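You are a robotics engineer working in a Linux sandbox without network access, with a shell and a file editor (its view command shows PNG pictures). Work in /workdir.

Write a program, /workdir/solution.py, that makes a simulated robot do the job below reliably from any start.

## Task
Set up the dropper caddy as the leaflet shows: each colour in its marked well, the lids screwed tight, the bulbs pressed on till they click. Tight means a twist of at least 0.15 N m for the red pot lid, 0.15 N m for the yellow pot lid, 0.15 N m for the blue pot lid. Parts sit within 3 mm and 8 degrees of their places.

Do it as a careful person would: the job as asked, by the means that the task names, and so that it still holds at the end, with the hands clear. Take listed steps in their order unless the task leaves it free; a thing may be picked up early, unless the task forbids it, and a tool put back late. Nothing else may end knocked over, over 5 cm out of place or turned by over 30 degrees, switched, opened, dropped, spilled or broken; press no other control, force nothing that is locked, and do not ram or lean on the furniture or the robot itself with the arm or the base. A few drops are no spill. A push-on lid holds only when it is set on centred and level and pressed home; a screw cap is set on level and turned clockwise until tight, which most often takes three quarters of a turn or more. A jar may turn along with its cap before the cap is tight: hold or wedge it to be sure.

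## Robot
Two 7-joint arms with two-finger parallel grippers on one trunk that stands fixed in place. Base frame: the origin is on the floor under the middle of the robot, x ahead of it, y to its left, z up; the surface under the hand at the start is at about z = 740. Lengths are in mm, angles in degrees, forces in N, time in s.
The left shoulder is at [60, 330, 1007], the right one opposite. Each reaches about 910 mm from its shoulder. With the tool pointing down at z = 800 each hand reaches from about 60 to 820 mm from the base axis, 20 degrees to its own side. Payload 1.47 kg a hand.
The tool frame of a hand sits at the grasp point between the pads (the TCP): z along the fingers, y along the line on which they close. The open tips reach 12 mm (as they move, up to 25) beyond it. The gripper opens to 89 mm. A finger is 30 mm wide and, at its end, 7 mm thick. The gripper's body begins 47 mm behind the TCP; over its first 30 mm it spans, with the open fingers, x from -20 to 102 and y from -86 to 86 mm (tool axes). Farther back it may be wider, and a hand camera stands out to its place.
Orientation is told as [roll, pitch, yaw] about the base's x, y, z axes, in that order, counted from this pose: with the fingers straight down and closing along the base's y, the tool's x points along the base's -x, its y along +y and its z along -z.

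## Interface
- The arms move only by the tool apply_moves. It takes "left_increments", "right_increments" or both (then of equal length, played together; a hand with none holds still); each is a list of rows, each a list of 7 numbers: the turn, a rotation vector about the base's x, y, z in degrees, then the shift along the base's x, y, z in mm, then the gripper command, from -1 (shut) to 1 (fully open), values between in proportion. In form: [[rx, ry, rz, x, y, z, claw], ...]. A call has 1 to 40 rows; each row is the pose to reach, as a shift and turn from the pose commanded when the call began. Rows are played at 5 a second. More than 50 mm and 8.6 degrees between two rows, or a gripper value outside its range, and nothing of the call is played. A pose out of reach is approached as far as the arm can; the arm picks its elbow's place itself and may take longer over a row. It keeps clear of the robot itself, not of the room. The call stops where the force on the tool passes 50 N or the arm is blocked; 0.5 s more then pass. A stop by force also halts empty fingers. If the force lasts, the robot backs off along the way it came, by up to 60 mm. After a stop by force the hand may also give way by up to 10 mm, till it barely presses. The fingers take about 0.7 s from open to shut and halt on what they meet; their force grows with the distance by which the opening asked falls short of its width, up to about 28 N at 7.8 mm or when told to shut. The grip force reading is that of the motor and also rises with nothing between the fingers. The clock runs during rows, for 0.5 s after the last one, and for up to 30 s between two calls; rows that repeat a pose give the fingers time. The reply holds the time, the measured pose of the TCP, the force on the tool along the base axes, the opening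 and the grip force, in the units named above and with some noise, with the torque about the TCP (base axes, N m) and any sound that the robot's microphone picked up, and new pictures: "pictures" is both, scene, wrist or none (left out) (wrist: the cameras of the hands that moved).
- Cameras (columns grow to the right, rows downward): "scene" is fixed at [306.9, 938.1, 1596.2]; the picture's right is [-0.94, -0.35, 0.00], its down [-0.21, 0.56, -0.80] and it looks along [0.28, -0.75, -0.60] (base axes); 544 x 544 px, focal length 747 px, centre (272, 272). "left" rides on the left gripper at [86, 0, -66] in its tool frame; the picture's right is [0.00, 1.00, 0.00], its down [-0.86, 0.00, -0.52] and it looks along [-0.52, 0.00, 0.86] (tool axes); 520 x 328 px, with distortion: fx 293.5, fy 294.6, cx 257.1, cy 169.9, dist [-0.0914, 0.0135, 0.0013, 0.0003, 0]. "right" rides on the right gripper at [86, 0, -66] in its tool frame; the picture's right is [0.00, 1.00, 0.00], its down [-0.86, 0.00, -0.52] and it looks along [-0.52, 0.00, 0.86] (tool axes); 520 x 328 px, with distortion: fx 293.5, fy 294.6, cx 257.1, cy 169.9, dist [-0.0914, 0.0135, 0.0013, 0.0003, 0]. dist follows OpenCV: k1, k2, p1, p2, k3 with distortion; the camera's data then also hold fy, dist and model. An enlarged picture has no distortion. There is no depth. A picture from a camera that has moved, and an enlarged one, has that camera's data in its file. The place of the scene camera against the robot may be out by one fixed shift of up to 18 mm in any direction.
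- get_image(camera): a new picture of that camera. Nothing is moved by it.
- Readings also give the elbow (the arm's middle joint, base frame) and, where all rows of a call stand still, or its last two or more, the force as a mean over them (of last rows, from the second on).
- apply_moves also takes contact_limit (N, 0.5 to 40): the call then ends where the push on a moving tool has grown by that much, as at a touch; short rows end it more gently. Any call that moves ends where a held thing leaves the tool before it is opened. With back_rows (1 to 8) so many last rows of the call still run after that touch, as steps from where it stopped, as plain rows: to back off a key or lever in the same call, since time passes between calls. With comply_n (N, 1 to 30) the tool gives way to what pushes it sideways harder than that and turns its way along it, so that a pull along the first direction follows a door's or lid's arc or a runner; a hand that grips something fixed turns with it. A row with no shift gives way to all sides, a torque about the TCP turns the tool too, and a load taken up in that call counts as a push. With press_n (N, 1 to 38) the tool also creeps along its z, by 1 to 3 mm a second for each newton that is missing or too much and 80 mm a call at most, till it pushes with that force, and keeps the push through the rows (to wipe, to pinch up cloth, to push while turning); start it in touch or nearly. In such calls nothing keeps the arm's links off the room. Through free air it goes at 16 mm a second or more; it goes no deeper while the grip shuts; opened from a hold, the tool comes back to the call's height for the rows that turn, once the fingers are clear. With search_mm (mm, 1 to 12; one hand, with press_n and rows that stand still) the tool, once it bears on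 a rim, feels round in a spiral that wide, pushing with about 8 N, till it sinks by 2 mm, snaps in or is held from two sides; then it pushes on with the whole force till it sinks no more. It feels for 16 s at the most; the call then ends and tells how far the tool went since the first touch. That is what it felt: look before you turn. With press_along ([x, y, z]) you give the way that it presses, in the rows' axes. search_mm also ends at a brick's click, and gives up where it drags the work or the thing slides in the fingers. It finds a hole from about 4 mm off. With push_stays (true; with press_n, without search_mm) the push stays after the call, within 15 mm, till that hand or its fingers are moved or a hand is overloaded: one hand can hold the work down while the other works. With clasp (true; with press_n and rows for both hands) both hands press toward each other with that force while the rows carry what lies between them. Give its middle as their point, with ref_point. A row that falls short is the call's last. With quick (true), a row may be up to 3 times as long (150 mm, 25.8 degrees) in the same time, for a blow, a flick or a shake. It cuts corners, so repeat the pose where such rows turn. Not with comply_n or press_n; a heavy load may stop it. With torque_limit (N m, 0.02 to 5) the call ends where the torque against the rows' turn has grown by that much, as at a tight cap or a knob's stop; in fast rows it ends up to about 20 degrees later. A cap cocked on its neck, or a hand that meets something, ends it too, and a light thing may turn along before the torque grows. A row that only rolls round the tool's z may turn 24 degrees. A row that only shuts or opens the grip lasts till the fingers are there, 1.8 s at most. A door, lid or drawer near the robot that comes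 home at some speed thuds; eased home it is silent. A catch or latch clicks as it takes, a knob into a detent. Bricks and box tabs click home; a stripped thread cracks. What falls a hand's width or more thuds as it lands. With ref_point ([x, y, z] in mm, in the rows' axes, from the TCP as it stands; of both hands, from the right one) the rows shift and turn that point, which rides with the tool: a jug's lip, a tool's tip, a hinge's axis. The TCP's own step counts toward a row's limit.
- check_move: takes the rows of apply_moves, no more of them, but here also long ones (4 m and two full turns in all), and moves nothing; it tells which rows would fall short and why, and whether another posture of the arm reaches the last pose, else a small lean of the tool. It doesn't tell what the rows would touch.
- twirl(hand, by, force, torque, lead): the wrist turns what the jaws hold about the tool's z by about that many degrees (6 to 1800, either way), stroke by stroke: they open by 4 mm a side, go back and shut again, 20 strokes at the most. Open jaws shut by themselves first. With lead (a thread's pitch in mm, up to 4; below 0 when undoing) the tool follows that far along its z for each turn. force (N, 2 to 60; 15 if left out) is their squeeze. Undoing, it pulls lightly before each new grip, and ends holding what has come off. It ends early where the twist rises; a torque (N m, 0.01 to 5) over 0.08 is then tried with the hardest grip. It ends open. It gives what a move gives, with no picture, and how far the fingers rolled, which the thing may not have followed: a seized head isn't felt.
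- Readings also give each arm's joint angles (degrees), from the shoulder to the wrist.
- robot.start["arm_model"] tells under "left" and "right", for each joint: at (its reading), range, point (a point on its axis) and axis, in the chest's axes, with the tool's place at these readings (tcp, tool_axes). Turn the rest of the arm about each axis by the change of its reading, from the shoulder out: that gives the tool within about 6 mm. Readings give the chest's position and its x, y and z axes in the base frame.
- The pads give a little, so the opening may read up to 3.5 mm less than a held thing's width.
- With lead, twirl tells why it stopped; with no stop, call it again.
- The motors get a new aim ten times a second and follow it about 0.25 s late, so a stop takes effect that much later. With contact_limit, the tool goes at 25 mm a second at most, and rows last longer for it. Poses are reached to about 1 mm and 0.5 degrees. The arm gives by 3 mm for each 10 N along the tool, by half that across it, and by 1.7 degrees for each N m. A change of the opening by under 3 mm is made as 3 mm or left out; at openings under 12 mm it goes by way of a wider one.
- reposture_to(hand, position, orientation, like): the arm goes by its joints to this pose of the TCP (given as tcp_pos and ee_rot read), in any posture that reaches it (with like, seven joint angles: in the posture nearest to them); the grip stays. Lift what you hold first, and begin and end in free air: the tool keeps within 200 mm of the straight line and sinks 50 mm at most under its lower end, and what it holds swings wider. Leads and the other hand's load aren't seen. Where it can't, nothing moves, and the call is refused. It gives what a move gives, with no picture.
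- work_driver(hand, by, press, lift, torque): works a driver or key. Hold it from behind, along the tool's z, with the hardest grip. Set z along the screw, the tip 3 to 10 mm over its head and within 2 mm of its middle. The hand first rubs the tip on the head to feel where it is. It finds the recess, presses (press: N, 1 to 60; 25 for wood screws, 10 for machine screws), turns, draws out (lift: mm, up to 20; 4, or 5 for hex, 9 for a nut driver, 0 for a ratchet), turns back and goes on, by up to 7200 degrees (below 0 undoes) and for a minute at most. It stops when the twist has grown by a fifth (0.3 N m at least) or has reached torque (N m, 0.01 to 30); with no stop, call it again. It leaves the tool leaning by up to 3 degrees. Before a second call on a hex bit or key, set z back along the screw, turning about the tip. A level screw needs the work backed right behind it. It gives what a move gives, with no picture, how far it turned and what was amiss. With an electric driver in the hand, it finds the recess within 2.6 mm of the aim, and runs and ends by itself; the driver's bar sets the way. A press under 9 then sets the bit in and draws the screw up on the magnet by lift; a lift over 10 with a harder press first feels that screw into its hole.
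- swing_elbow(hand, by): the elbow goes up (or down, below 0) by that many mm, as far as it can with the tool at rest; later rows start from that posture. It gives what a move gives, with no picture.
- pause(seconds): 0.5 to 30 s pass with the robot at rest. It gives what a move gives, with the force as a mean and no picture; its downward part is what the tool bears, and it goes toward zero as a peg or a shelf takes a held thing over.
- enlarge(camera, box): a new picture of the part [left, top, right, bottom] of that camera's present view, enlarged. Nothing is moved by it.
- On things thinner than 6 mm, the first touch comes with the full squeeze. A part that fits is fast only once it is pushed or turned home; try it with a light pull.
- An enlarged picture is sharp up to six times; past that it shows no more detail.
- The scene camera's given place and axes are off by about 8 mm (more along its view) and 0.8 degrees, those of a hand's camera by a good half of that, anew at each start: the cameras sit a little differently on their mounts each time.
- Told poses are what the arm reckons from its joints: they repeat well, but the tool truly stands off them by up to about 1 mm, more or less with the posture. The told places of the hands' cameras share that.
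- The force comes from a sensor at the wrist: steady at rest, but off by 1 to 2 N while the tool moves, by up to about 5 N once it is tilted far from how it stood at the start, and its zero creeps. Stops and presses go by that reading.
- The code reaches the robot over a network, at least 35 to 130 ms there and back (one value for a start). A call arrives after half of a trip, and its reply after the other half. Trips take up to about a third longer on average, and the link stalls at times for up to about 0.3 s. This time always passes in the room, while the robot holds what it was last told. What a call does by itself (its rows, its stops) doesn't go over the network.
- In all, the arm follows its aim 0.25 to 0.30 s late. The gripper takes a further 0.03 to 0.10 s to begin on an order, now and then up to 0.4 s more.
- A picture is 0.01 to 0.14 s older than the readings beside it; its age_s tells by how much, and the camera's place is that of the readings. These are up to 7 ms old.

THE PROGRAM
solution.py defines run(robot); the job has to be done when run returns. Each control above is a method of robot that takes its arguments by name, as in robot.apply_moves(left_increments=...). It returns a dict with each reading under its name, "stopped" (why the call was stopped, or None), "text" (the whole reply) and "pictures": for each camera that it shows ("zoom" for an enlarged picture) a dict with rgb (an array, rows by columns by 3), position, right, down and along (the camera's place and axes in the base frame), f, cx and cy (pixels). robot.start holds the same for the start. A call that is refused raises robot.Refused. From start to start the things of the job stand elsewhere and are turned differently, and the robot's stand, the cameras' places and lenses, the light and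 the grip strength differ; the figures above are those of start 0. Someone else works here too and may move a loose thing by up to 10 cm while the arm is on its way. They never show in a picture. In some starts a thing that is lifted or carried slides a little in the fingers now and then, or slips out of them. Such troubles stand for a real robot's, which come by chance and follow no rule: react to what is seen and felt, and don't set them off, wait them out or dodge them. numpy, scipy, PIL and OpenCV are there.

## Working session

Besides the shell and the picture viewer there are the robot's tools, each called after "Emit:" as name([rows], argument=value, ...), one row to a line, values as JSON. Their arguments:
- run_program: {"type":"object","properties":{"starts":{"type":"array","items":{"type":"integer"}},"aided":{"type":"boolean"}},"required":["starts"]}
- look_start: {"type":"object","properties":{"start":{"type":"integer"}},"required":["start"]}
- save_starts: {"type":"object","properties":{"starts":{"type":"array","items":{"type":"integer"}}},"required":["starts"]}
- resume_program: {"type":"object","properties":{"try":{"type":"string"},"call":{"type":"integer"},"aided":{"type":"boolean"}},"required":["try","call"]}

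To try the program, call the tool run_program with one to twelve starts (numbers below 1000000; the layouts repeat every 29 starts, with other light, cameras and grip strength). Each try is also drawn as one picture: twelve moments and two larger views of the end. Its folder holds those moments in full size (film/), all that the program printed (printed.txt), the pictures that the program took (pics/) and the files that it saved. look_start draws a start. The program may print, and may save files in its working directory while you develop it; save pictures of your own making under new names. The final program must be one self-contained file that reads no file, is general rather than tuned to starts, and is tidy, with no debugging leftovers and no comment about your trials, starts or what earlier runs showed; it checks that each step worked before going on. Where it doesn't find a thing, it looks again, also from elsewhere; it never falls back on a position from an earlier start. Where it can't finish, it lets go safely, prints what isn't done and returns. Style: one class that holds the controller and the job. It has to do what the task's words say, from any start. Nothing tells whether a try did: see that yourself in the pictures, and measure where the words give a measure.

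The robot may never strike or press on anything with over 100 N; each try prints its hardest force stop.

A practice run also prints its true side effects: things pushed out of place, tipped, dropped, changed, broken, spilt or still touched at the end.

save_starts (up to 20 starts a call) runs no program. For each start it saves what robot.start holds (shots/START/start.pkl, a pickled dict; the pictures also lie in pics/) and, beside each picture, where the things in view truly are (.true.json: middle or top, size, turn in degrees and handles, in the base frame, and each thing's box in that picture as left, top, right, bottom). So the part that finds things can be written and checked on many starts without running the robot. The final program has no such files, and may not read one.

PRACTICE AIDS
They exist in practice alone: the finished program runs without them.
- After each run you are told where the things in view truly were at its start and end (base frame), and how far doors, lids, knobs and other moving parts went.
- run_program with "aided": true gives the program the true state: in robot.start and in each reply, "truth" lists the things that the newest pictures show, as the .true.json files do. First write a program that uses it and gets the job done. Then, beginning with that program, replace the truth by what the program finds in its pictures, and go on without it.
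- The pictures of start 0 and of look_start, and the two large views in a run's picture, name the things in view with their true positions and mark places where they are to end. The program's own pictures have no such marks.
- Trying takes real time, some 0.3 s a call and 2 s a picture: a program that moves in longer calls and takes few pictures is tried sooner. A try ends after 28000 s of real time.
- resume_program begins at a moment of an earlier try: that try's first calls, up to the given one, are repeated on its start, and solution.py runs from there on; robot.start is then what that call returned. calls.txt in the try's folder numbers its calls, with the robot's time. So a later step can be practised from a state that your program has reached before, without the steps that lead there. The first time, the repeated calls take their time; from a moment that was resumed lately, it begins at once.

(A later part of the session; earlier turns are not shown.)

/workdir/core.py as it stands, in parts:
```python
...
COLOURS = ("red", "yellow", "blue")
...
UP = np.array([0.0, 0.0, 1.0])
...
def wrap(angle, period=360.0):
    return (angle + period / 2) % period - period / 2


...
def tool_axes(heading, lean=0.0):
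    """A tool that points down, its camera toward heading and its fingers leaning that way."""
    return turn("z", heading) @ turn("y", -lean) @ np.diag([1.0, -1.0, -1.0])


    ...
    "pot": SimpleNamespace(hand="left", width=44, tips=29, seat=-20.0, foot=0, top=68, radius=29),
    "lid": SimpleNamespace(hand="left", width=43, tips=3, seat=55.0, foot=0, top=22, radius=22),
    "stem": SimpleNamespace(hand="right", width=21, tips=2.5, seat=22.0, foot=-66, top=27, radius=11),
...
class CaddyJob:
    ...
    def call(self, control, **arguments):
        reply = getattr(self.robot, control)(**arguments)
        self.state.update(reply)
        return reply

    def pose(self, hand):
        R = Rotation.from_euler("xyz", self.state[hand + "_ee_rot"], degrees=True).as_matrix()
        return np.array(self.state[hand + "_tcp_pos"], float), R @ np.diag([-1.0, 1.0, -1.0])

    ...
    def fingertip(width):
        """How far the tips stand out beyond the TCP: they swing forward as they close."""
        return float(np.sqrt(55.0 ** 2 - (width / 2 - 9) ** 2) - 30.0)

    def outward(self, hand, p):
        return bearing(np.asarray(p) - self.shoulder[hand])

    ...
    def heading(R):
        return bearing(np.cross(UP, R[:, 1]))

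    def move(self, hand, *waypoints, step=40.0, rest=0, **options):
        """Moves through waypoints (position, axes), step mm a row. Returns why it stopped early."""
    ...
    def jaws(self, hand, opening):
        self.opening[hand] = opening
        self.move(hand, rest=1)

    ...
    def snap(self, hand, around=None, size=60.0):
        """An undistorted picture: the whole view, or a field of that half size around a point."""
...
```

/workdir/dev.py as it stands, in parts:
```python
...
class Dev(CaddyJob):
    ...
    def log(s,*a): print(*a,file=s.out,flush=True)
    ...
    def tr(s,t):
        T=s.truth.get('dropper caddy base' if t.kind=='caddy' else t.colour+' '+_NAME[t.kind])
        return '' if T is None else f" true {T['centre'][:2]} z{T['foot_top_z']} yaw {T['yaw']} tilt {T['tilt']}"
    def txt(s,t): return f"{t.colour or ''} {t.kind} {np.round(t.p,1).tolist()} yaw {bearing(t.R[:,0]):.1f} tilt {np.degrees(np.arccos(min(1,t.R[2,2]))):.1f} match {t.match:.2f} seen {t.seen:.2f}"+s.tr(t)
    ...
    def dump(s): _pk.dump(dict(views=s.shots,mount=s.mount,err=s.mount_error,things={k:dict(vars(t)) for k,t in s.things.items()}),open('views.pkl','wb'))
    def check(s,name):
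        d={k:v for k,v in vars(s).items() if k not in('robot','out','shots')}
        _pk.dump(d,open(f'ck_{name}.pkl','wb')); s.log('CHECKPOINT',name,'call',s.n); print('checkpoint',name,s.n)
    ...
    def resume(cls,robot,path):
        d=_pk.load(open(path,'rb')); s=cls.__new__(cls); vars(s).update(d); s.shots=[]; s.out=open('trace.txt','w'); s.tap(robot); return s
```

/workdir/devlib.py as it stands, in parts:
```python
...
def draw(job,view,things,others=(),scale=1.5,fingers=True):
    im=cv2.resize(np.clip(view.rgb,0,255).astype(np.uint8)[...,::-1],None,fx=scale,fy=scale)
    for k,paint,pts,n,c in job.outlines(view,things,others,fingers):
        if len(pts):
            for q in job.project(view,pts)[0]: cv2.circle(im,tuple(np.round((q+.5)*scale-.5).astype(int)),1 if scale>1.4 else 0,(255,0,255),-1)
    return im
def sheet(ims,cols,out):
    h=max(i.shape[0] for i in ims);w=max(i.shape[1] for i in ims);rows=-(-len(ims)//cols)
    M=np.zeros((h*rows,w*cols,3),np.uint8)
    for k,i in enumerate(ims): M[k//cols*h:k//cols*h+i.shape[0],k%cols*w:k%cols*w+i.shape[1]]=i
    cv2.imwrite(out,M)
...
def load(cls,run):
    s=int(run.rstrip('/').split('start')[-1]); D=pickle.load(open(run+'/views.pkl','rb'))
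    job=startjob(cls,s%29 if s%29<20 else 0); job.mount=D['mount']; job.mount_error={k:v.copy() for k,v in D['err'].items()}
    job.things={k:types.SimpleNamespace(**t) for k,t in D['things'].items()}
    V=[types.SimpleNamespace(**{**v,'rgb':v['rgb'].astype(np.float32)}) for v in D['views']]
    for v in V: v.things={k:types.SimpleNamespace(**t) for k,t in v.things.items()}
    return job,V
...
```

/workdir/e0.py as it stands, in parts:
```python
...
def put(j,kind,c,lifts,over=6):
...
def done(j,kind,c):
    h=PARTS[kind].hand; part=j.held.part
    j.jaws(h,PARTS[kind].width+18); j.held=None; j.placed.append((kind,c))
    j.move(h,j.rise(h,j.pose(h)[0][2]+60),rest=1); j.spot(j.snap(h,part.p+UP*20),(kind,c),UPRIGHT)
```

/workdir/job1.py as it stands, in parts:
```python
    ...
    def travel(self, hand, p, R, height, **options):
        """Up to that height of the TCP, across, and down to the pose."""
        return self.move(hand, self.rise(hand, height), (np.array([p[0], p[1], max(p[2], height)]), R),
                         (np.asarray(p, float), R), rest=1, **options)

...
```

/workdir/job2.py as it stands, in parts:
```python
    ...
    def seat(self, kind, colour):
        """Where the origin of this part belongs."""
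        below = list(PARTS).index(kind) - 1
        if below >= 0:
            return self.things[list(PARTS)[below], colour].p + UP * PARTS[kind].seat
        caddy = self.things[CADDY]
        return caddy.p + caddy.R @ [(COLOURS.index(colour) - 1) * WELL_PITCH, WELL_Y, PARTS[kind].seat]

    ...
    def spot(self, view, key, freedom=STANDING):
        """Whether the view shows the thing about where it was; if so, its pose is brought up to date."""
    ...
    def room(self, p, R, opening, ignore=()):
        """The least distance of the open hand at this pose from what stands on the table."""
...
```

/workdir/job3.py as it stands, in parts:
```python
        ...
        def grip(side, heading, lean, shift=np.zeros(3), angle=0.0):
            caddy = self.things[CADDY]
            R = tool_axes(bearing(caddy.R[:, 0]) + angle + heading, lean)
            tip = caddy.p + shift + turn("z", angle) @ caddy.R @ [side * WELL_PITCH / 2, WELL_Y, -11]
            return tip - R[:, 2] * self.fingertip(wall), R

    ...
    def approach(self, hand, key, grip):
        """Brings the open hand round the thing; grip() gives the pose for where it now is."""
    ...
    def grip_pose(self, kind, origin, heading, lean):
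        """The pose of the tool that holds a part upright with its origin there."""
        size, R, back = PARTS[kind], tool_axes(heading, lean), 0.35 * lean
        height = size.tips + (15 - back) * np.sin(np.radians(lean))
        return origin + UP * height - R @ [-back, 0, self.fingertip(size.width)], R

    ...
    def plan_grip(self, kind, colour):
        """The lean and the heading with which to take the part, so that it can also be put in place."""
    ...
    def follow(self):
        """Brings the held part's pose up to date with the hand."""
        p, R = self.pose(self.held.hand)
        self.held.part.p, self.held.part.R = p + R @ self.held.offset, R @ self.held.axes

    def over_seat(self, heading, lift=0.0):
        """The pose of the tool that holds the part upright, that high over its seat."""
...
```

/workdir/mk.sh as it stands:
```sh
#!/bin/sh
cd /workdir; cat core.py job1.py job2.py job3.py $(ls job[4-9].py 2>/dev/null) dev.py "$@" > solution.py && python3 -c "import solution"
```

Emit:
resume_program(try="009_start13", call=102, aided=true)

```text
start 13: the program ran to its end; ended at 222 s after 23 calls; force stops 0; side effects: none; picture: runs/011_start13/film.png
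truly, at the start (base frame, mm): dropper caddy base middle [586.0, 175.0, 756.0], turned -3.0 degrees; red dye pot middle [669.0, 432.0, 779.0], turned -88.0 degrees; red dropper stem middle [753.0, -178.0, 796.0], turned -85.0 degrees; yellow dye pot middle [759.0, 428.0, 779.0], turned -98.0 degrees; yellow dropper stem middle [748.0, -117.0, 796.0], turned -85.0 degrees; blue dye pot middle [579.0, 435.0, 779.0], turned -89.0 degrees; blue dropper stem middle [742.0, -55.0, 796.0], turned -85.0 degrees; red pot lid middle [755.0, 340.0, 756.0], turned -92.0 degrees; red dropper bulb middle [572.0, -133.0, 769.0], turned -85.0 degrees; yellow pot lid middle [575.0, 347.0, 756.0], turned -92.0 degrees; yellow dropper bulb middle [633.0, -82.0, 769.0], turned -85.0 degrees; blue pot lid middle [665.0, 344.0, 756.0], turned -92.0 degrees; blue dropper bulb middle [641.0, -172.0, 769.0], turned -85.0 degrees; blue dough bead middle [564.0, -396.0, 762.0], turned -129.0 degrees; counting frame base middle [633.0, -630.0, 758.0], turned -90.0 degrees; blue dough bead middle [643.0, -398.0, 762.0], turned 12.0 degrees
truly, at the end (base frame, mm): dropper caddy base middle [488.0, 106.0, 756.0], turned -4.0 degrees; red dye pot middle [404.0, 122.0, 786.0], turned -96.0 degrees; red dropper stem middle [753.0, -178.0, 796.0], turned -85.0 degrees; yellow dye pot middle [488.0, 116.0, 786.0], turned -94.0 degrees; yellow dropper stem middle [748.0, -117.0, 796.0], turned -85.0 degrees; blue dye pot middle [573.0, 110.0, 786.0], turned -94.0 degrees; blue dropper stem middle [742.0, -55.0, 796.0], turned -85.0 degrees; red pot lid middle [404.0, 122.0, 818.0], turned 0.0 degrees; red dropper bulb middle [572.0, -133.0, 769.0], turned -85.0 degrees; yellow pot lid middle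 [575.0, 347.0, 756.0], turned -92.0 degrees; yellow dropper bulb middle [633.0, -82.0, 769.0], turned -85.0 degrees; blue pot lid middle [665.0, 344.0, 756.0], turned -92.0 degrees; blue dropper bulb middle [641.0, -172.0, 769.0], turned -85.0 degrees; pot tray middle [667.0, 389.0, 750.0], turned -92.0 degrees; dropper tray middle [662.0, -125.0, 777.0], turned -85.0 degrees; green dough bead middle [642.0, -315.0, 762.0], turned -176.0 degrees
checkpoint snug 107
```

```bash
cd /workdir && cut -c1-240 runs/011*/trace.txt
```

```text
#103 apply l t=182.9 p=[403.4, 122.3, 830.0] r=[-0.4, -0.2, -125.8] F=[-0.2, -0.43, 0.22] T=[0.01, 0.0, 0.0] w=60.5 g=0.1 j7=80.2  
#104 apply l t=184.7 p=[404.2, 121.9, 838.5] r=[-0.1, 0.1, -90.9] F=[0.2, 0.0, 0.0] T=[-0.01, 0.05, 0.0] w=60.5 g=0.0 j7=105.7  
#105 apply l t=186.4 p=[404.2, 121.7, 838.6] r=[-0.1, 0.0, -90.9] F=[0.01, 0.06, 0.29] T=[-0.04, 0.05, 0.0] w=42.5 g=27.7 j7=105.6  
#106 apply l t=195.8 p=[403.8, 121.2, 838.0] r=[0.0, 0.1, 149.1] F=[-0.1, -1.0, 0.0] T=[0.14, -0.01, 0.04] w=42.5 g=28.0 j7=-2.5 {'torque_limit': 0.1, 'pictures': 'wrist'} 
     true [403.0, 121.0] z[808.0, 830.0] yaw 131.0 tilt 0 |  true [404.0, 121.0] z[752.0, 820.0] yaw -95.0 tilt 0 |  true [488.0, 106.0] z[740.0, 772.0] yaw -3.0 tilt 0
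#107 apply l t=204.2 p=[403.3, 121.4, 838.2] r=[-0.1, 0.2, 37.2] F=[0.1, -0.1, 0.2] T=[-0.01, 0.02, 0.0] w=42.5 g=27.7 j7=-114.3 {'torque_limit': 0.1, 'pictures': 'wrist'} stopped in row 39 (left hand): the torque grew by the amount asked; 
     true [404.0, 121.0] z[808.0, 830.0] yaw 19.0 tilt 1 |  true [404.0, 121.0] z[753.0, 822.0] yaw -93.0 tilt 1 |  true [488.0, 106.0] z[740.0, 772.0] yaw -3.0 tilt 0
CHECKPOINT snug call 107
#108 apply l t=205.2 p=[403.4, 121.5, 838.1] r=[-0.1, 0.2, 35.4] F=[0.2, -0.3, 0.0] T=[0.0, 0.03, -0.01] w=42.5 g=27.8 j7=-116.1  
#109 apply l t=206.2 p=[403.4, 121.5, 838.1] r=[-0.1, 0.2, 34.4] F=[0.4, -0.4, 0.3] T=[0.01, 0.06, 0.15] w=42.5 g=27.4 j7=-117.1  
#110 apply l t=207.2 p=[403.3, 121.5, 838.0] r=[-0.1, 0.2, 33.0] F=[0.3, -0.9, 0.4] T=[0.06, 0.04, 0.17] w=42.5 g=28.2 j7=-118.5  
#111 apply l t=208.2 p=[403.3, 121.5, 838.0] r=[-0.1, 0.2, 31.4] F=[0.7, -0.9, 0.1] T=[0.07, 0.08, 0.19] w=42.5 g=27.0 j7=-120.1 {'pictures': 'wrist'} 
     true [404.0, 121.0] z[808.0, 830.0] yaw 13.0 tilt 0 |  true [404.0, 121.0] z[753.0, 821.0] yaw -95.0 tilt 0 |  true [488.0, 106.0] z[740.0, 772.0] yaw -3.0 tilt 0
#112 apply l t=209.2 p=[403.3, 121.5, 838.0] r=[-0.2, 0.2, 29.9] F=[0.9, -1.0, 0.1] T=[0.09, 0.09, 0.19] w=42.5 g=26.4 j7=-121.7  
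#113 apply l t=210.2 p=[403.4, 121.6, 838.1] r=[-0.2, 0.1, 28.4] F=[0.6, -1.1, 0.2] T=[0.11, 0.07, 0.21] w=42.5 g=26.9 j7=-123.3  
#114 apply l t=211.2 p=[403.4, 121.6, 838.1] r=[-0.2, 0.1, 27.0] F=[0.4, -1.2, 0.0] T=[0.11, 0.03, 0.22] w=42.5 g=27.6 j7=-124.7  
#115 apply l t=212.2 p=[403.4, 121.6, 838.1] r=[-0.2, 0.1, 25.5] F=[0.6, -1.1, 0.1] T=[0.11, 0.07, 0.22] w=42.5 g=27.6 j7=-126.3 {'pictures': 'wrist'} 
     true [404.0, 121.0] z[808.0, 830.0] yaw 9.0 tilt 0 |  true [404.0, 121.0] z[753.0, 821.0] yaw -95.0 tilt 0 |  true [488.0, 106.0] z[740.0, 772.0] yaw -3.0 tilt 0
#116 apply l t=213.2 p=[403.3, 121.6, 838.1] r=[-0.2, 0.1, 24.0] F=[0.5, -1.1, 0.2] T=[0.09, 0.05, 0.25] w=42.5 g=27.1 j7=-127.8  
#117 apply l t=214.2 p=[403.3, 121.7, 838.1] r=[-0.2, 0.1, 22.5] F=[0.3, -1.0, 0.4] T=[0.08, 0.0, 0.26] w=42.5 g=26.9 j7=-129.3  
#118 apply l t=215.2 p=[403.3, 121.7, 838.1] r=[-0.3, 0.1, 21.1] F=[0.1, -0.8, 0.1] T=[0.05, -0.02, 0.27] w=42.5 g=27.1 j7=-130.8  
#119 apply l t=216.2 p=[403.6, 121.7, 838.1] r=[0.1, 0.3, 19.6] F=[0.9, -0.5, 0.1] T=[0.05, -0.01, 0.25] w=42.5 g=26.9 j7=-131.4 {'pictures': 'wrist'} 
     true [404.0, 121.0] z[808.0, 830.0] yaw 3.0 tilt 0 |  true [404.0, 121.0] z[753.0, 821.0] yaw -96.0 tilt 0 |  true [488.0, 106.0] z[740.0, 772.0] yaw -3.0 tilt 0
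#120 apply l t=217.2 p=[403.6, 121.7, 838.1] r=[0.1, 0.2, 18.1] F=[0.4, -0.5, 0.0] T=[0.02, 0.03, 0.26] w=42.5 g=26.9 j7=-132.9  
#121 apply l t=218.2 p=[403.5, 121.7, 838.0] r=[0.0, 0.2, 16.6] F=[0.2, -0.7, 0.3] T=[0.03, 0.02, 0.26] w=42.5 g=27.3 j7=-134.5  
#122 apply l t=219.2 p=[403.5, 121.9, 838.0] r=[0.0, 0.2, 15.2] F=[0.5, -0.3, 0.3] T=[0.06, 0.05, 0.36] w=42.0 g=26.4 j7=-135.9  
#123 apply l t=220.2 p=[403.4, 122.3, 837.9] r=[0.1, 0.2, 14.0] F=[0.5, 0.4, 0.1] T=[0.07, 0.05, 0.44] w=42.0 g=26.8 j7=-137.2 {'pictures': 'wrist'} 
     true [404.0, 122.0] z[808.0, 830.0] yaw -1.0 tilt 0 |  true [404.0, 122.0] z[753.0, 821.0] yaw -96.0 tilt 0 |  true [488.0, 106.0] z[740.0, 772.0] yaw -4.0 tilt 0
#124 apply l t=221.4 p=[403.2, 121.5, 838.0] r=[0.1, 0.2, 13.0] F=[0.1, -0.35, -0.07] T=[0.08, 0.01, 0.0] w=59.5 g=0.0 j7=-137.9  
#125 apply l t=222.4 p=[403.2, 121.6, 899.9] r=[0.1, 0.1, 13.0] F=[0.3, 0.4, -0.3] T=[-0.05, 0.04, 0.0] w=59.5 g=0.0 j7=-149.9  
```

```bash
cd /workdir
cat > job4.py <<'E'

    def swing_range(self, p, ignore):
        """The widest run of headings that the upright left hand can sweep at this point."""
        headings = self.outward("left", p) + np.arange(-120, 121, 10)
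        free = [self.room(p, tool_axes(h), 60, ignore) > 4 for h in headings]
        runs = [(b - a, a, b) for a in range(len(free)) for b in range(a, len(free)) if all(free[a:b + 1])]
        _, first, last = max(runs, default=(0, 0, 0))
        return headings[first], headings[last]

    def twist(self, angle, step, **options):
        """Turns the left hand clockwise. Returns how far it got and whether it was stopped."""
        turned = 0.0
        while angle - turned > step / 2:
            before = self.heading(self.pose("left")[1])
            count = int(min(round((angle - turned) / step), 40, 160 // step))
            rows = [[0, 0, -step * k, 0, 0, 0, -1] for k in range(1, count + 1)]
            stopped = self.call("apply_moves", left_increments=rows, **options)["stopped"]
            turned += wrap(before - self.heading(self.pose("left")[1]))
            if stopped:
                return turned, True
        return turned, False

    def screw(self, colour):
        """Turns the lid, stroke by stroke, till it holds against the hand at rest."""
        lid, pot = self.things["lid", colour], self.things["pot", colour]
        p = np.array([*self.pose("left")[0][:2], pot.p[2] + 61.5 + self.fingertip(43)])
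        low, high = self.swing_range(p, [lid, pot])
        total, snug = 0.0, False
        for _ in range(12):
            left = (self.heading(self.pose("left")[1]) - low + 30) % 360 - 30
            if left < 25:
                self.jaws("left", 60)
                self.move("left", (p, tool_axes(high)), rest=1)
                self.jaws("left", 0)
                left = high - low
            if not snug:
                turned, snug = self.twist(left, 4, press_n=4, torque_limit=0.12)
                total += turned
                self.log('  total',total,self.tr(lid),self.tr(pot))
                continue
            for _ in range(int(left / 2)):
                self.call("apply_moves", left_increments=[[0, 0, -2, 0, 0, 0, -1]] * 2)
                if self.state["left_ft_torque"][2] > 0.26:
                    return True
        return False
E
sed -i 's/width=43, tips=3,/width=43, tips=4,/' core.py
cat > e7.py <<'E'
def run(robot):
    j=Dev.resume(robot,'/workdir/runs/009_start13/ck_pots.pkl')
    try:
        for c in COLOURS:
            part,hd=put(j,'lid',c,(55,18))
            j.move('left',rest=5,press_n=7); j.follow(); j.log('  held',j.txt(part))
            j.log('screwed',j.screw(c))
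            part.p=j.seat('lid',c); done(j,'lid',c)
        j.check('lids')
        for c in COLOURS[:2]:
            put(j,'stem',c,(110,72),over=4); j.snap('right',j.held.part.p,50); done(j,'stem',c)
        j.check('stems')
        part,hd=put(j,'bulb','red',(50,17),over=4); j.check('bulb')
        for n in (5,10,15,20,25):
            j.move('right',rest=4,press_n=n); j.follow(); j.snap('right',part.p,45); j.log('  held',j.txt(part),j.tr(j.things['stem','red']))
        done(j,'bulb','red')
    finally: j.dump()
E
./mk.sh e0.py e7.py
```

```text
(no output)
```

Emit:
resume_program(try="009_start13", call=75, aided=true)

```text
start 13: the program ran to its end; ended at 423 s after 141 calls; force stops 0; side effects: caddy bulb red is still touched; picture: runs/012_start13/film.png
truly, at the start (base frame, mm): dropper caddy base middle [586.0, 175.0, 756.0], turned -3.0 degrees; red dye pot middle [669.0, 432.0, 779.0], turned -88.0 degrees; red dropper stem middle [753.0, -178.0, 796.0], turned -85.0 degrees; yellow dye pot middle [759.0, 428.0, 779.0], turned -98.0 degrees; yellow dropper stem middle [748.0, -117.0, 796.0], turned -85.0 degrees; blue dye pot middle [579.0, 435.0, 779.0], turned -89.0 degrees; blue dropper stem middle [742.0, -55.0, 796.0], turned -85.0 degrees; red pot lid middle [755.0, 340.0, 756.0], turned -92.0 degrees; red dropper bulb middle [572.0, -133.0, 769.0], turned -85.0 degrees; yellow pot lid middle [575.0, 347.0, 756.0], turned -92.0 degrees; yellow dropper bulb middle [633.0, -82.0, 769.0], turned -85.0 degrees; blue pot lid middle [665.0, 344.0, 756.0], turned -92.0 degrees; blue dropper bulb middle [641.0, -172.0, 769.0], turned -85.0 degrees; blue dough bead middle [564.0, -396.0, 762.0], turned -129.0 degrees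; counting frame base middle [633.0, -630.0, 758.0], turned -90.0 degrees; blue dough bead middle [643.0, -398.0, 762.0], turned 12.0 degrees
truly, at the end (base frame, mm): dropper caddy base middle [488.0, 107.0, 756.0], turned -4.0 degrees; red dye pot middle [403.0, 123.0, 786.0], turned -94.0 degrees; red dropper stem middle [403.0, 124.0, 809.0], turned -36.0 degrees; yellow dye pot middle [488.0, 117.0, 786.0], turned -94.0 degrees; yellow dropper stem middle [489.0, 117.0, 809.0], turned -54.0 degrees; blue dye pot middle [573.0, 110.0, 786.0], turned -96.0 degrees; blue dropper stem middle [742.0, -55.0, 796.0], turned -85.0 degrees; red pot lid middle [403.0, 123.0, 818.0], turned 15.0 degrees; red dropper bulb middle [572.0, -133.0, 770.0], turned -84.0 degrees; yellow pot lid middle [488.0, 117.0, 818.0], turned 64.0 degrees; yellow dropper bulb middle [633.0, -82.0, 769.0], turned -85.0 degrees; blue pot lid middle [573.0, 110.0, 818.0], turned 50.0 degrees; blue dropper bulb middle [641.0, -172.0, 769.0], turned -85.0 degrees; dropper tray middle [662.0, -125.0, 777.0], turned -85.0 degrees; yellow dough bead middle [568.0, -313.0, 762.0], turned -82.0 degrees; green dough bead middle [642.0, -315.0, 762.0], turned -176.0 degrees
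checkpoint lids 176
checkpoint stems 211
```

```bash
cd /workdir && grep -E "total|screwed|torque_limit|press_n" runs/012*/trace.txt | head -24 | cut -c1-200; sed -n '/^CHECKPOINT lids/,$p' runs/012*/trace.txt | grep -v snap | cut -c1-230
```

```text
#88 apply l t=143.4 p=[403.0, 121.1, 838.0] r=[-0.3, -0.3, 148.8] F=[-1.93, 1.35, 5.14] T=[0.07, 0.08, 0.0] w=42.5 g=27.5 j7=17.2 {'press_n': 7} 
#89 apply l t=150.0 p=[403.9, 121.9, 837.1] r=[0.2, -0.1, 28.8] F=[0.4, 1.0, 4.8] T=[0.07, 0.04, 0.03] w=42.5 g=28.9 j7=-81.9 {'press_n': 4, 'torque_limit': 0.12} 
  total 119.9980801294052  true [403.0, 121.0] z[810.0, 832.0] yaw 72.0 tilt 0  true [403.0, 121.0] z[752.0, 820.0] yaw -94.0 tilt 0
#93 apply l t=168.7 p=[402.5, 121.6, 833.3] r=[-0.2, -0.3, 108.6] F=[-1.0, 2.0, 3.8] T=[0.2, 0.06, 0.03] w=42.0 g=27.4 j7=-39.3 {'press_n': 4, 'torque_limit': 0.12} 
#94 apply l t=173.4 p=[403.3, 121.5, 832.6] r=[0.1, 0.0, 28.8] F=[0.9, 1.5, 2.9] T=[0.15, 0.01, 0.02] w=42.0 g=27.7 j7=-120.0 {'press_n': 4, 'torque_limit': 0.12} 
  total 359.4986037326999  true [403.0, 121.0] z[808.0, 830.0] yaw -167.0 tilt 0  true [403.0, 121.0] z[752.0, 820.0] yaw -93.0 tilt 0
#98 apply l t=192.4 p=[402.7, 121.5, 835.3] r=[0.0, -0.3, 109.0] F=[-1.4, 0.6, 3.4] T=[0.13, 0.08, 0.08] w=42.5 g=27.5 j7=-39.0 {'press_n': 4, 'torque_limit': 0.12} 
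#99 apply l t=194.0 p=[402.4, 122.0, 835.3] r=[0.1, -0.2, 98.8] F=[0.0, -0.4, 0.2] T=[0.02, -0.01, 0.0] w=42.5 g=28.2 j7=-49.4 {'press_n': 4, 'torque_limit': 0.12} stopped in row 3 (left hand): the to
  total 529.598254667204  true [403.0, 121.0] z[807.0, 829.0] yaw 23.0 tilt 0  true [403.0, 121.0] z[752.0, 820.0] yaw -95.0 tilt 0
screwed True
#120 apply l t=219.0 p=[489.3, 116.1, 839.6] r=[0.3, 0.3, 153.3] F=[-1.32, 0.3, 6.31] T=[0.04, 0.02, 0.03] w=43.2 g=27.3 j7=-11.4 {'press_n': 7} 
#121 apply l t=225.7 p=[488.1, 116.2, 838.1] r=[0.2, 0.1, 33.3] F=[-2.6, 0.8, 4.3] T=[0.17, 0.16, 0.04] w=43.2 g=27.5 j7=-124.9 {'press_n': 4, 'torque_limit': 0.12} 
  total 119.9987782635871  true [488.0, 116.0] z[810.0, 832.0] yaw 118.0 tilt 0  true [488.0, 116.0] z[752.0, 820.0] yaw -93.0 tilt 0
#125 apply l t=245.6 p=[487.9, 115.5, 837.7] r=[0.4, -0.4, 113.4] F=[-3.2, -0.6, 4.1] T=[-0.04, 0.2, 0.03] w=43.2 g=27.5 j7=-46.1 {'press_n': 4, 'torque_limit': 0.12} 
#126 apply l t=250.2 p=[488.2, 116.7, 836.3] r=[0.5, -0.1, 33.7] F=[-3.3, 0.7, 3.8] T=[0.26, 0.18, 0.03] w=43.2 g=27.4 j7=-122.6 {'press_n': 4, 'torque_limit': 0.12} 
  total 359.79755651016023  true [488.0, 116.0] z[808.0, 830.0] yaw -121.0 tilt 0  true [488.0, 116.0] z[752.0, 820.0] yaw -93.0 tilt 0
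#130 apply l t=272.5 p=[487.4, 114.5, 838.0] r=[0.2, -0.2, 114.9] F=[-0.6, -0.6, 1.3] T=[-0.03, 0.06, -0.04] w=43.2 g=27.9 j7=-42.6 {'press_n': 4, 'torque_limit': 0.12} stopped in row 40 (left hand): 
  total 518.2944147994731  true [488.0, 113.0] z[806.0, 831.0] yaw 80.0 tilt 3  true [488.0, 115.0] z[752.0, 822.0] yaw -93.0 tilt 3
screwed True
#156 apply l t=303.2 p=[573.0, 111.0, 838.5] r=[0.2, -0.1, 157.1] F=[-2.4, 0.08, 6.22] T=[0.07, 0.2, 0.02] w=42.0 g=28.1 j7=-8.9 {'press_n': 7} 
#157 apply l t=309.8 p=[573.6, 111.2, 837.4] r=[0.4, 0.2, 36.9] F=[-0.8, -0.1, 4.9] T=[0.06, 0.1, 0.03] w=42.0 g=28.1 j7=-120.0 {'press_n': 4, 'torque_limit': 0.12} 
  total 120.20174535034118  true [573.0, 110.0] z[810.0, 832.0] yaw 112.0 tilt 0  true [573.0, 110.0] z[752.0, 820.0] yaw -96.0 tilt 0
#161 apply l t=329.0 p=[572.4, 110.8, 833.7] r=[-0.2, -0.4, 117.0] F=[0.2, 0.2, 3.5] T=[0.06, 0.09, 0.03] w=42.0 g=27.7 j7=-43.0 {'press_n': 4, 'torque_limit': 0.12} 
#162 apply l t=333.6 p=[573.0, 110.9, 832.5] r=[0.2, -0.4, 36.9] F=[-0.8, 0.4, 4.8] T=[0.07, 0.07, 0.02] w=42.0 g=28.4 j7=-117.2 {'press_n': 4, 'torque_limit': 0.12} 
CHECKPOINT lids call 176
#177 apply l t=367.3 p=[370.4, 495.4, 1009.2] r=[0.0, 0.0, -179.9] F=[-0.12, 0.23, 0.46] T=[0.01, 0.01, 0.01] w=60.5 g=0.0 j7=-19.2  
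#178 apply r t=371.6 p=[752.9, -178.4, 899.4] r=[0.0, 9.9, -167.6] F=[0.64, 0.0, -0.15] T=[0.03, 0.0, 0.0] w=43.2 g=0.1 j7=19.1  
   fit red stem [753.5, -178.8, 815.0] yaw 1.8 tilt 0.0 match 0.95 seen 1.00 true [753.0, -178.0] z[749.0, 842.0] yaw -85.0 tilt 0
#180 apply r t=374.8 p=[753.2, -179.3, 845.1] r=[0.0, 10.0, -169.4] F=[-0.1, -0.3, 0.0] T=[0.03, 0.0, 0.0] w=43.2 g=0.0 j7=22.5 {'contact_limit': 6} 
   fit red stem [753.7, -178.6, 815.0] yaw -4.0 tilt 0.0 match 0.85 seen 1.00 true [753.0, -178.0] z[749.0, 842.0] yaw -85.0 tilt 0
#182 apply r t=375.9 p=[752.3, -178.2, 844.5] r=[-0.1, 9.9, -175.2] F=[0.0, -0.3, 0.0] T=[0.03, 0.0, 0.0] w=43.2 g=0.0 j7=29.2  
#183 apply r t=377.4 p=[752.5, -178.6, 844.8] r=[0.0, 9.9, -175.2] F=[-0.01, -0.31, 0.04] T=[0.04, 0.01, 0.0] w=20.8 g=28.3 j7=29.1  
pick stem red True
#185 apply r t=381.4 p=[401.8, 123.3, 965.3] r=[0.0, 10.0, -127.1] F=[-0.06, -0.04, 0.16] T=[0.02, 0.04, 0.01] w=20.8 g=28.4 j7=25.3  
stop None
   fit  caddy [487.6, 106.8, 772.0] yaw -4.1 tilt 0.0 match 0.94 seen 0.40 true [488.0, 107.0] z[740.0, 772.0] yaw -4.0 tilt 0
   fit red lid [404.9, 114.0, 804.1] yaw -41.8 tilt 0.5 match 0.33 seen 0.47 true [404.0, 123.0] z[807.0, 829.0] yaw 13.0 tilt 0
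  held red stem [402.6, 124.3, 935.5] yaw 52.9 tilt 0.1 match 0.90 seen 0.10 true [403.0, 124.0] z[870.0, 963.0] yaw -37.0 tilt 0
   fit red stem [402.1, 122.9, 932.6] yaw 52.9 tilt 2.3 match 0.60 seen 1.00 true [403.0, 124.0] z[870.0, 963.0] yaw -37.0 tilt 0
#189 apply r t=383.4 p=[403.3, 123.2, 928.0] r=[0.0, 10.0, -127.1] F=[0.0, -0.4, 0.3] T=[0.03, 0.02, 0.01] w=20.8 g=27.4 j7=27.0  
#190 apply r t=389.3 p=[402.9, 124.4, 858.6] r=[0.0, 10.0, -127.1] F=[-0.1, -0.6, 1.1] T=[-0.05, 0.03, 0.01] w=20.8 g=27.6 j7=31.4 {'contact_limit': 5} stopped in row 26 (right hand): TOUCH; 's line, as far along as the tool got
  held red stem [403.7, 125.4, 828.8] yaw 52.9 tilt 0.1 match 0.90 seen 0.10 true [403.0, 125.0] z[763.0, 856.0] yaw -37.0 tilt 0 [403.72604795 124.83762853 826.0750618 ]
#192 apply r t=390.6 p=[402.9, 124.4, 858.6] r=[0.0, 10.0, -127.1] F=[0.06, -0.25, 0.48] T=[-0.01, 0.02, 0.0] w=38.8 g=0.1 j7=31.4  
#193 apply r t=391.8 p=[402.8, 124.8, 918.6] r=[0.0, 10.0, -127.1] F=[0.0, -0.2, 0.4] T=[0.01, 0.02, 0.01] w=38.8 g=0.1 j7=27.2  
   fit red stem [404.6, 125.3, 831.8] yaw 52.1 tilt 0.1 match 0.95 seen 0.46 true [403.0, 124.0] z[763.0, 856.0] yaw -36.0 tilt 0
#195 apply r t=395.6 p=[747.7, -117.1, 899.1] r=[0.1, 9.9, -162.3] F=[-0.1, -0.2, 0.3] T=[0.01, -0.01, 0.0] w=42.8 g=0.1 j7=16.8  
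   fit yellow stem [748.2, -116.9, 815.0] yaw -2.9 tilt 0.0 match 0.93 seen 1.00 true [748.0, -117.0] z[749.0, 842.0] yaw -85.0 tilt 0
#197 apply r t=398.8 p=[747.1, -116.9, 845.5] r=[0.1, 10.0, -162.8] F=[0.0, -0.4, 0.1] T=[0.04, 0.01, 0.0] w=42.8 g=0.1 j7=19.0 {'contact_limit': 6} 
   fit yellow stem [748.2, -117.3, 815.0] yaw -5.2 tilt 0.0 match 0.90 seen 1.00 true [748.0, -117.0] z[749.0, 842.0] yaw -85.0 tilt 0
#199 apply r t=400.0 p=[747.4, -117.9, 844.3] r=[0.1, 10.0, -164.3] F=[-0.1, -0.4, -0.2] T=[0.04, -0.01, 0.0] w=42.8 g=0.1 j7=21.2  
#200 apply r t=401.4 p=[747.3, -117.5, 844.4] r=[0.0, 10.0, -164.3] F=[0.01, -0.36, 0.09] T=[0.03, -0.01, 0.0] w=20.8 g=27.9 j7=21.2  
pick stem yellow True
#202 apply r t=404.9 p=[489.2, 115.6, 968.5] r=[-0.1, 9.9, -134.3] F=[-0.18, -0.02, 0.1] T=[0.03, 0.01, 0.01] w=20.8 g=28.1 j7=23.4  
stop None
   fit  caddy [487.3, 106.4, 772.0] yaw -4.1 tilt 0.0 match 0.95 seen 0.39 true [488.0, 107.0] z[740.0, 772.0] yaw -4.0 tilt 0
   fit yellow lid [489.1, 116.6, 806.7] yaw -32.5 tilt 0.5 match 0.64 seen 0.35 true [488.0, 116.0] z[807.0, 829.0] yaw 64.0 tilt 0
  held yellow stem [489.8, 116.2, 939.1] yaw 45.7 tilt 0.1 match 0.94 seen 0.13 true [489.0, 116.0] z[873.0, 966.0] yaw -54.0 tilt 1
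   fit yellow stem [489.0, 114.9, 936.0] yaw 45.8 tilt 3.1 match 0.71 seen 1.00 true [489.0, 116.0] z[873.0, 966.0] yaw -54.0 tilt 1
#206 apply r t=406.9 p=[488.1, 116.0, 929.8] r=[-0.1, 10.0, -133.8] F=[0.0, -0.3, 0.3] T=[0.02, 0.02, 0.01] w=20.8 g=27.7 j7=25.2  
#207 apply r t=413.0 p=[488.7, 116.9, 858.1] r=[-0.1, 10.0, -133.8] F=[0.0, -0.7, 1.0] T=[0.05, 0.02, 0.01] w=20.8 g=28.0 j7=28.3 {'contact_limit': 5} stopped in row 26 (right hand): TOUCH; 's line, as far along as the tool got
  held yellow stem [489.3, 117.6, 828.7] yaw 46.2 tilt 0.1 match 0.94 seen 0.13 true [489.0, 117.0] z[763.0, 856.0] yaw -54.0 tilt 0 [489.07724987 116.57569051 828.68340483]
#209 apply r t=414.3 p=[488.1, 115.9, 858.3] r=[-0.1, 10.0, -133.8] F=[0.15, -0.43, 0.36] T=[0.04, 0.04, 0.01] w=38.5 g=0.0 j7=28.3  
#210 apply r t=415.5 p=[488.2, 115.4, 918.2] r=[-0.1, 10.0, -133.8] F=[0.3, -0.4, 0.3] T=[0.04, 0.05, 0.01] w=38.5 g=0.1 j7=24.9  
   fit yellow stem [488.8, 116.7, 828.2] yaw 45.6 tilt 0.1 match 0.83 seen 0.44 true [489.0, 117.0] z[763.0, 856.0] yaw -54.0 tilt 0
CHECKPOINT stems call 211
#212 apply r t=418.7 p=[572.7, -132.2, 843.3] r=[0.0, 0.2, -158.8] F=[-0.3, 0.0, 0.3] T=[0.0, -0.05, -0.01] w=51.5 g=0.1 j7=24.6  
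   fit red bulb [572.7, -133.1, 745.0] yaw 2.0 tilt 0.0 match 1.00 seen 1.00 true [573.0, -133.0] z[745.0, 794.0] yaw -85.0 tilt 0
#214 apply r t=421.9 p=[572.6, -132.9, 788.6] r=[0.3, 0.0, -162.0] F=[-0.4, -0.1, 0.4] T=[0.01, -0.06, -0.01] w=51.5 g=0.1 j7=30.1 {'contact_limit': 6} 
   fit red bulb [572.5, -133.4, 745.0] yaw 9.0 tilt 0.0 match 0.97 seen 0.91 true [573.0, -133.0] z[745.0, 794.0] yaw -85.0 tilt 0
#216 apply r t=423.4 p=[572.6, -132.9, 788.6] r=[0.2, 0.0, -162.0] F=[-0.54, -0.07, 0.35] T=[0.03, -0.05, -0.01] w=20.8 g=27.5 j7=30.1  
pick bulb red False
```

```bash
cd /workdir && sed -n '/^CHECKPOINT lids/,$p' runs/012*/trace.txt | grep snap | tr '\n' ' '; python3 - <<'E'
import numpy as np,devlib as D
from solution import *
job,V=D.load(CaddyJob,'runs/012_start13')
ims=[]
for i,keys in ((22,[('stem','red')]),(23,[('stem','red')]),(24,[('stem','red')]),(25,[('lid','red')]),(26,[('stem','red')]),(27,[('stem','red')]),(28,[('stem','red')]),(33,[('lid','yellow')]),(38,[('bulb','red')])):
    v=V[i]; job.things=v.things; T=[v.things[k] for k in keys]
    ims.append(D.draw(job,v,T,[u for u in v.things.values() if all(u is not t for t in T)],scale=0.85))
D.sheet(ims,3,'v/a.png')
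E
```

```text
#179 snap right view 21 #181 snap right view 22 #184 snap right view 23 #186 snap right view 24 #187 snap right view 25 #188 snap right view 26 #191 snap right view 27 #194 snap right view 28 #196 snap right view 29 #198 snap right view 30 #201 snap right view 31 #203 snap right view 32 #204 snap right view 33 #205 snap right view 34 #208 snap right view 35 #211 snap right view 36 #213 snap right view 37 #215 snap right view 38 
```

View /workdir/v/a.png

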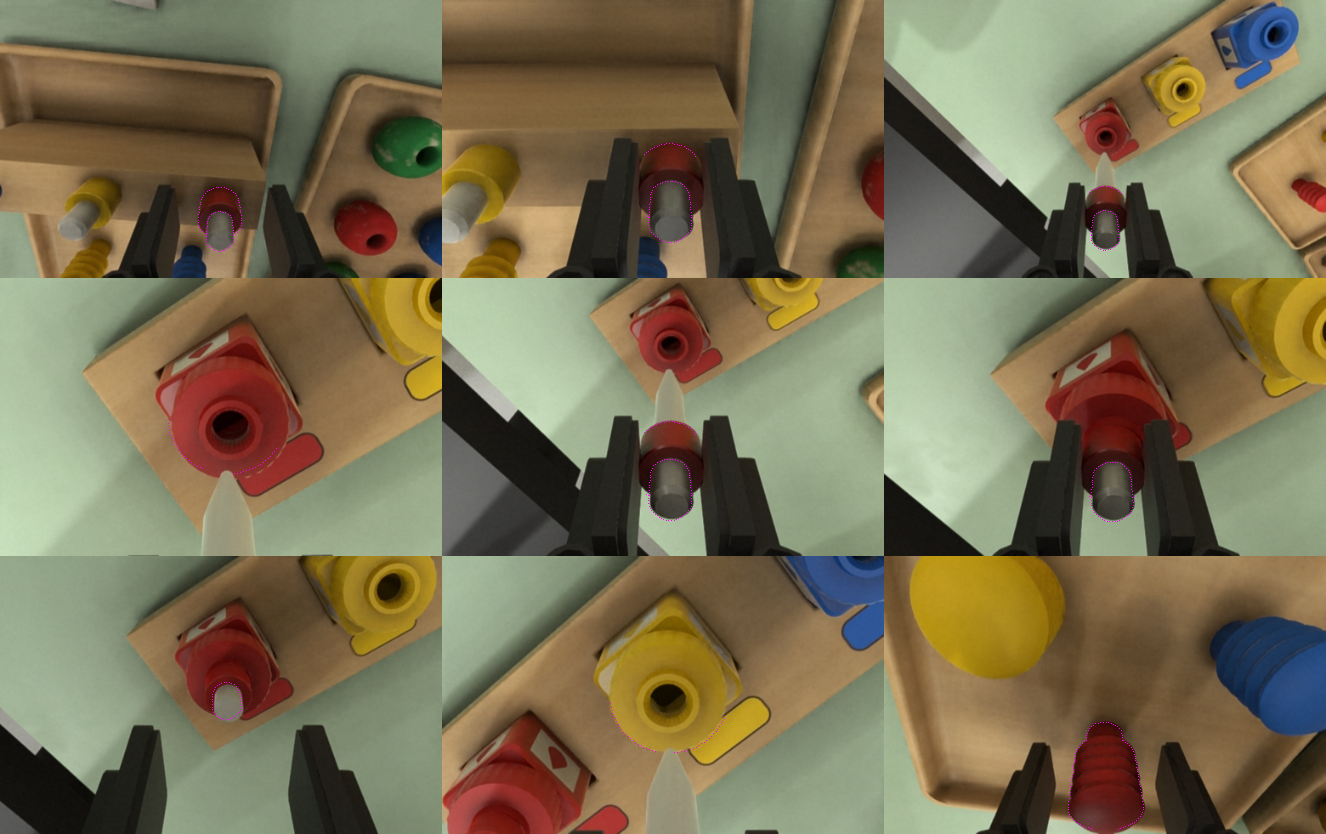

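```bash
cd /workdir && tail -3 runs/012_start13/calls.txt | cut -c1-150
cat > e8.py <<'E'
def run(robot):
    j=Dev.resume(robot,'/workdir/runs/012_start13/ck_stems.pkl')
    try:
        h='right'; kind,c='bulb','red'; part=j.things[kind,c]
        lean, heading, hd = j.plan_grip(kind, c); j.opening[h]=52
        j.approach(h,(kind,c),lambda: j.grip_pose(kind,part.p,heading,lean))
        for w in (28,24,20,16,0):
            j.jaws(h,w); j.snap(h,part.p+UP*25,35)
        p,R=j.pose(h); j.held=SimpleNamespace(part=part,hand=h,lean=lean,offset=R.T@(part.p-p),axes=R.T@part.R)
        p,R=j.over_seat(hd,45); j.travel(h,p,R,p[2]); j.follow()
        v=j.snap(h,part.p,50); j.spot(v,('stem',c))
        j.move(h,j.over_seat(hd,17),step=15,rest=1); j.follow()
        v=j.snap(h,part.p,50); j.spot(v,('stem',c))
        j.move(h,j.over_seat(hd,-2),step=3,contact_limit=4); j.follow(); j.log('  held',j.txt(part), j.seat(kind,c))
        j.check('bulb')
        for n in (5,9,13,17,22):
            j.move('right',rest=4,press_n=n); j.follow(); j.snap('right',part.p,45); j.log('  held',j.txt(part),j.tr(j.things['stem','red']))
        done(j,'bulb','red')
    finally: j.dump()
E
./mk.sh e0.py e8.py
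```

```text
214 421.9 s apply_moves
215 422.0 s enlarge
216 423.4 s apply_moves
```

Emit:
resume_program(try="012_start13", call=211, aided=true)

```text
start 13: the program ran to its end; ended at 450 s after 33 calls; force stops 0; side effects: none; picture: runs/013_start13/film.png
truly, at the start (base frame, mm): dropper caddy base middle [586.0, 175.0, 756.0], turned -3.0 degrees; red dye pot middle [669.0, 432.0, 779.0], turned -88.0 degrees; red dropper stem middle [753.0, -178.0, 796.0], turned -85.0 degrees; yellow dye pot middle [759.0, 428.0, 779.0], turned -98.0 degrees; yellow dropper stem middle [748.0, -117.0, 796.0], turned -85.0 degrees; blue dye pot middle [579.0, 435.0, 779.0], turned -89.0 degrees; blue dropper stem middle [742.0, -55.0, 796.0], turned -85.0 degrees; red pot lid middle [755.0, 340.0, 756.0], turned -92.0 degrees; red dropper bulb middle [572.0, -133.0, 769.0], turned -85.0 degrees; yellow pot lid middle [575.0, 347.0, 756.0], turned -92.0 degrees; yellow dropper bulb middle [633.0, -82.0, 769.0], turned -85.0 degrees; blue pot lid middle [665.0, 344.0, 756.0], turned -92.0 degrees; blue dropper bulb middle [641.0, -172.0, 769.0], turned -85.0 degrees; blue dough bead middle [564.0, -396.0, 762.0], turned -129.0 degrees; counting frame base middle [633.0, -630.0, 758.0], turned -90.0 degrees; blue dough bead middle [643.0, -398.0, 762.0], turned 12.0 degrees
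truly, at the end (base frame, mm): dropper caddy base middle [488.0, 107.0, 756.0], turned -4.0 degrees; red dye pot middle [404.0, 123.0, 786.0], turned -94.0 degrees; red dropper stem middle [404.0, 124.0, 809.0], turned -35.0 degrees; yellow dye pot middle [488.0, 117.0, 786.0], turned -94.0 degrees; yellow dropper stem middle [489.0, 117.0, 809.0], turned -54.0 degrees; blue dye pot middle [573.0, 110.0, 786.0], turned -96.0 degrees; blue dropper stem middle [729.0, -57.0, 796.0], turned -72.0 degrees; red pot lid middle [404.0, 123.0, 818.0], turned 15.0 degrees; red dropper bulb middle [404.0, 124.0, 867.0], turned -51.0 degrees; yellow pot lid middle [488.0, 117.0, 818.0], turned 64.0 degrees; yellow dropper bulb middle [661.0, -81.0, 761.0], turned -85.0 degrees; blue pot lid middle [573.0, 110.0, 818.0], turned 50.0 degrees; blue dropper bulb middle [666.0, -171.0, 761.0], turned -86.0 degrees; pot tray middle [667.0, 389.0, 750.0], turned -92.0 degrees; dropper tray middle [648.0, -127.0, 777.0], turned -85.0 degrees
checkpoint bulb 231
```

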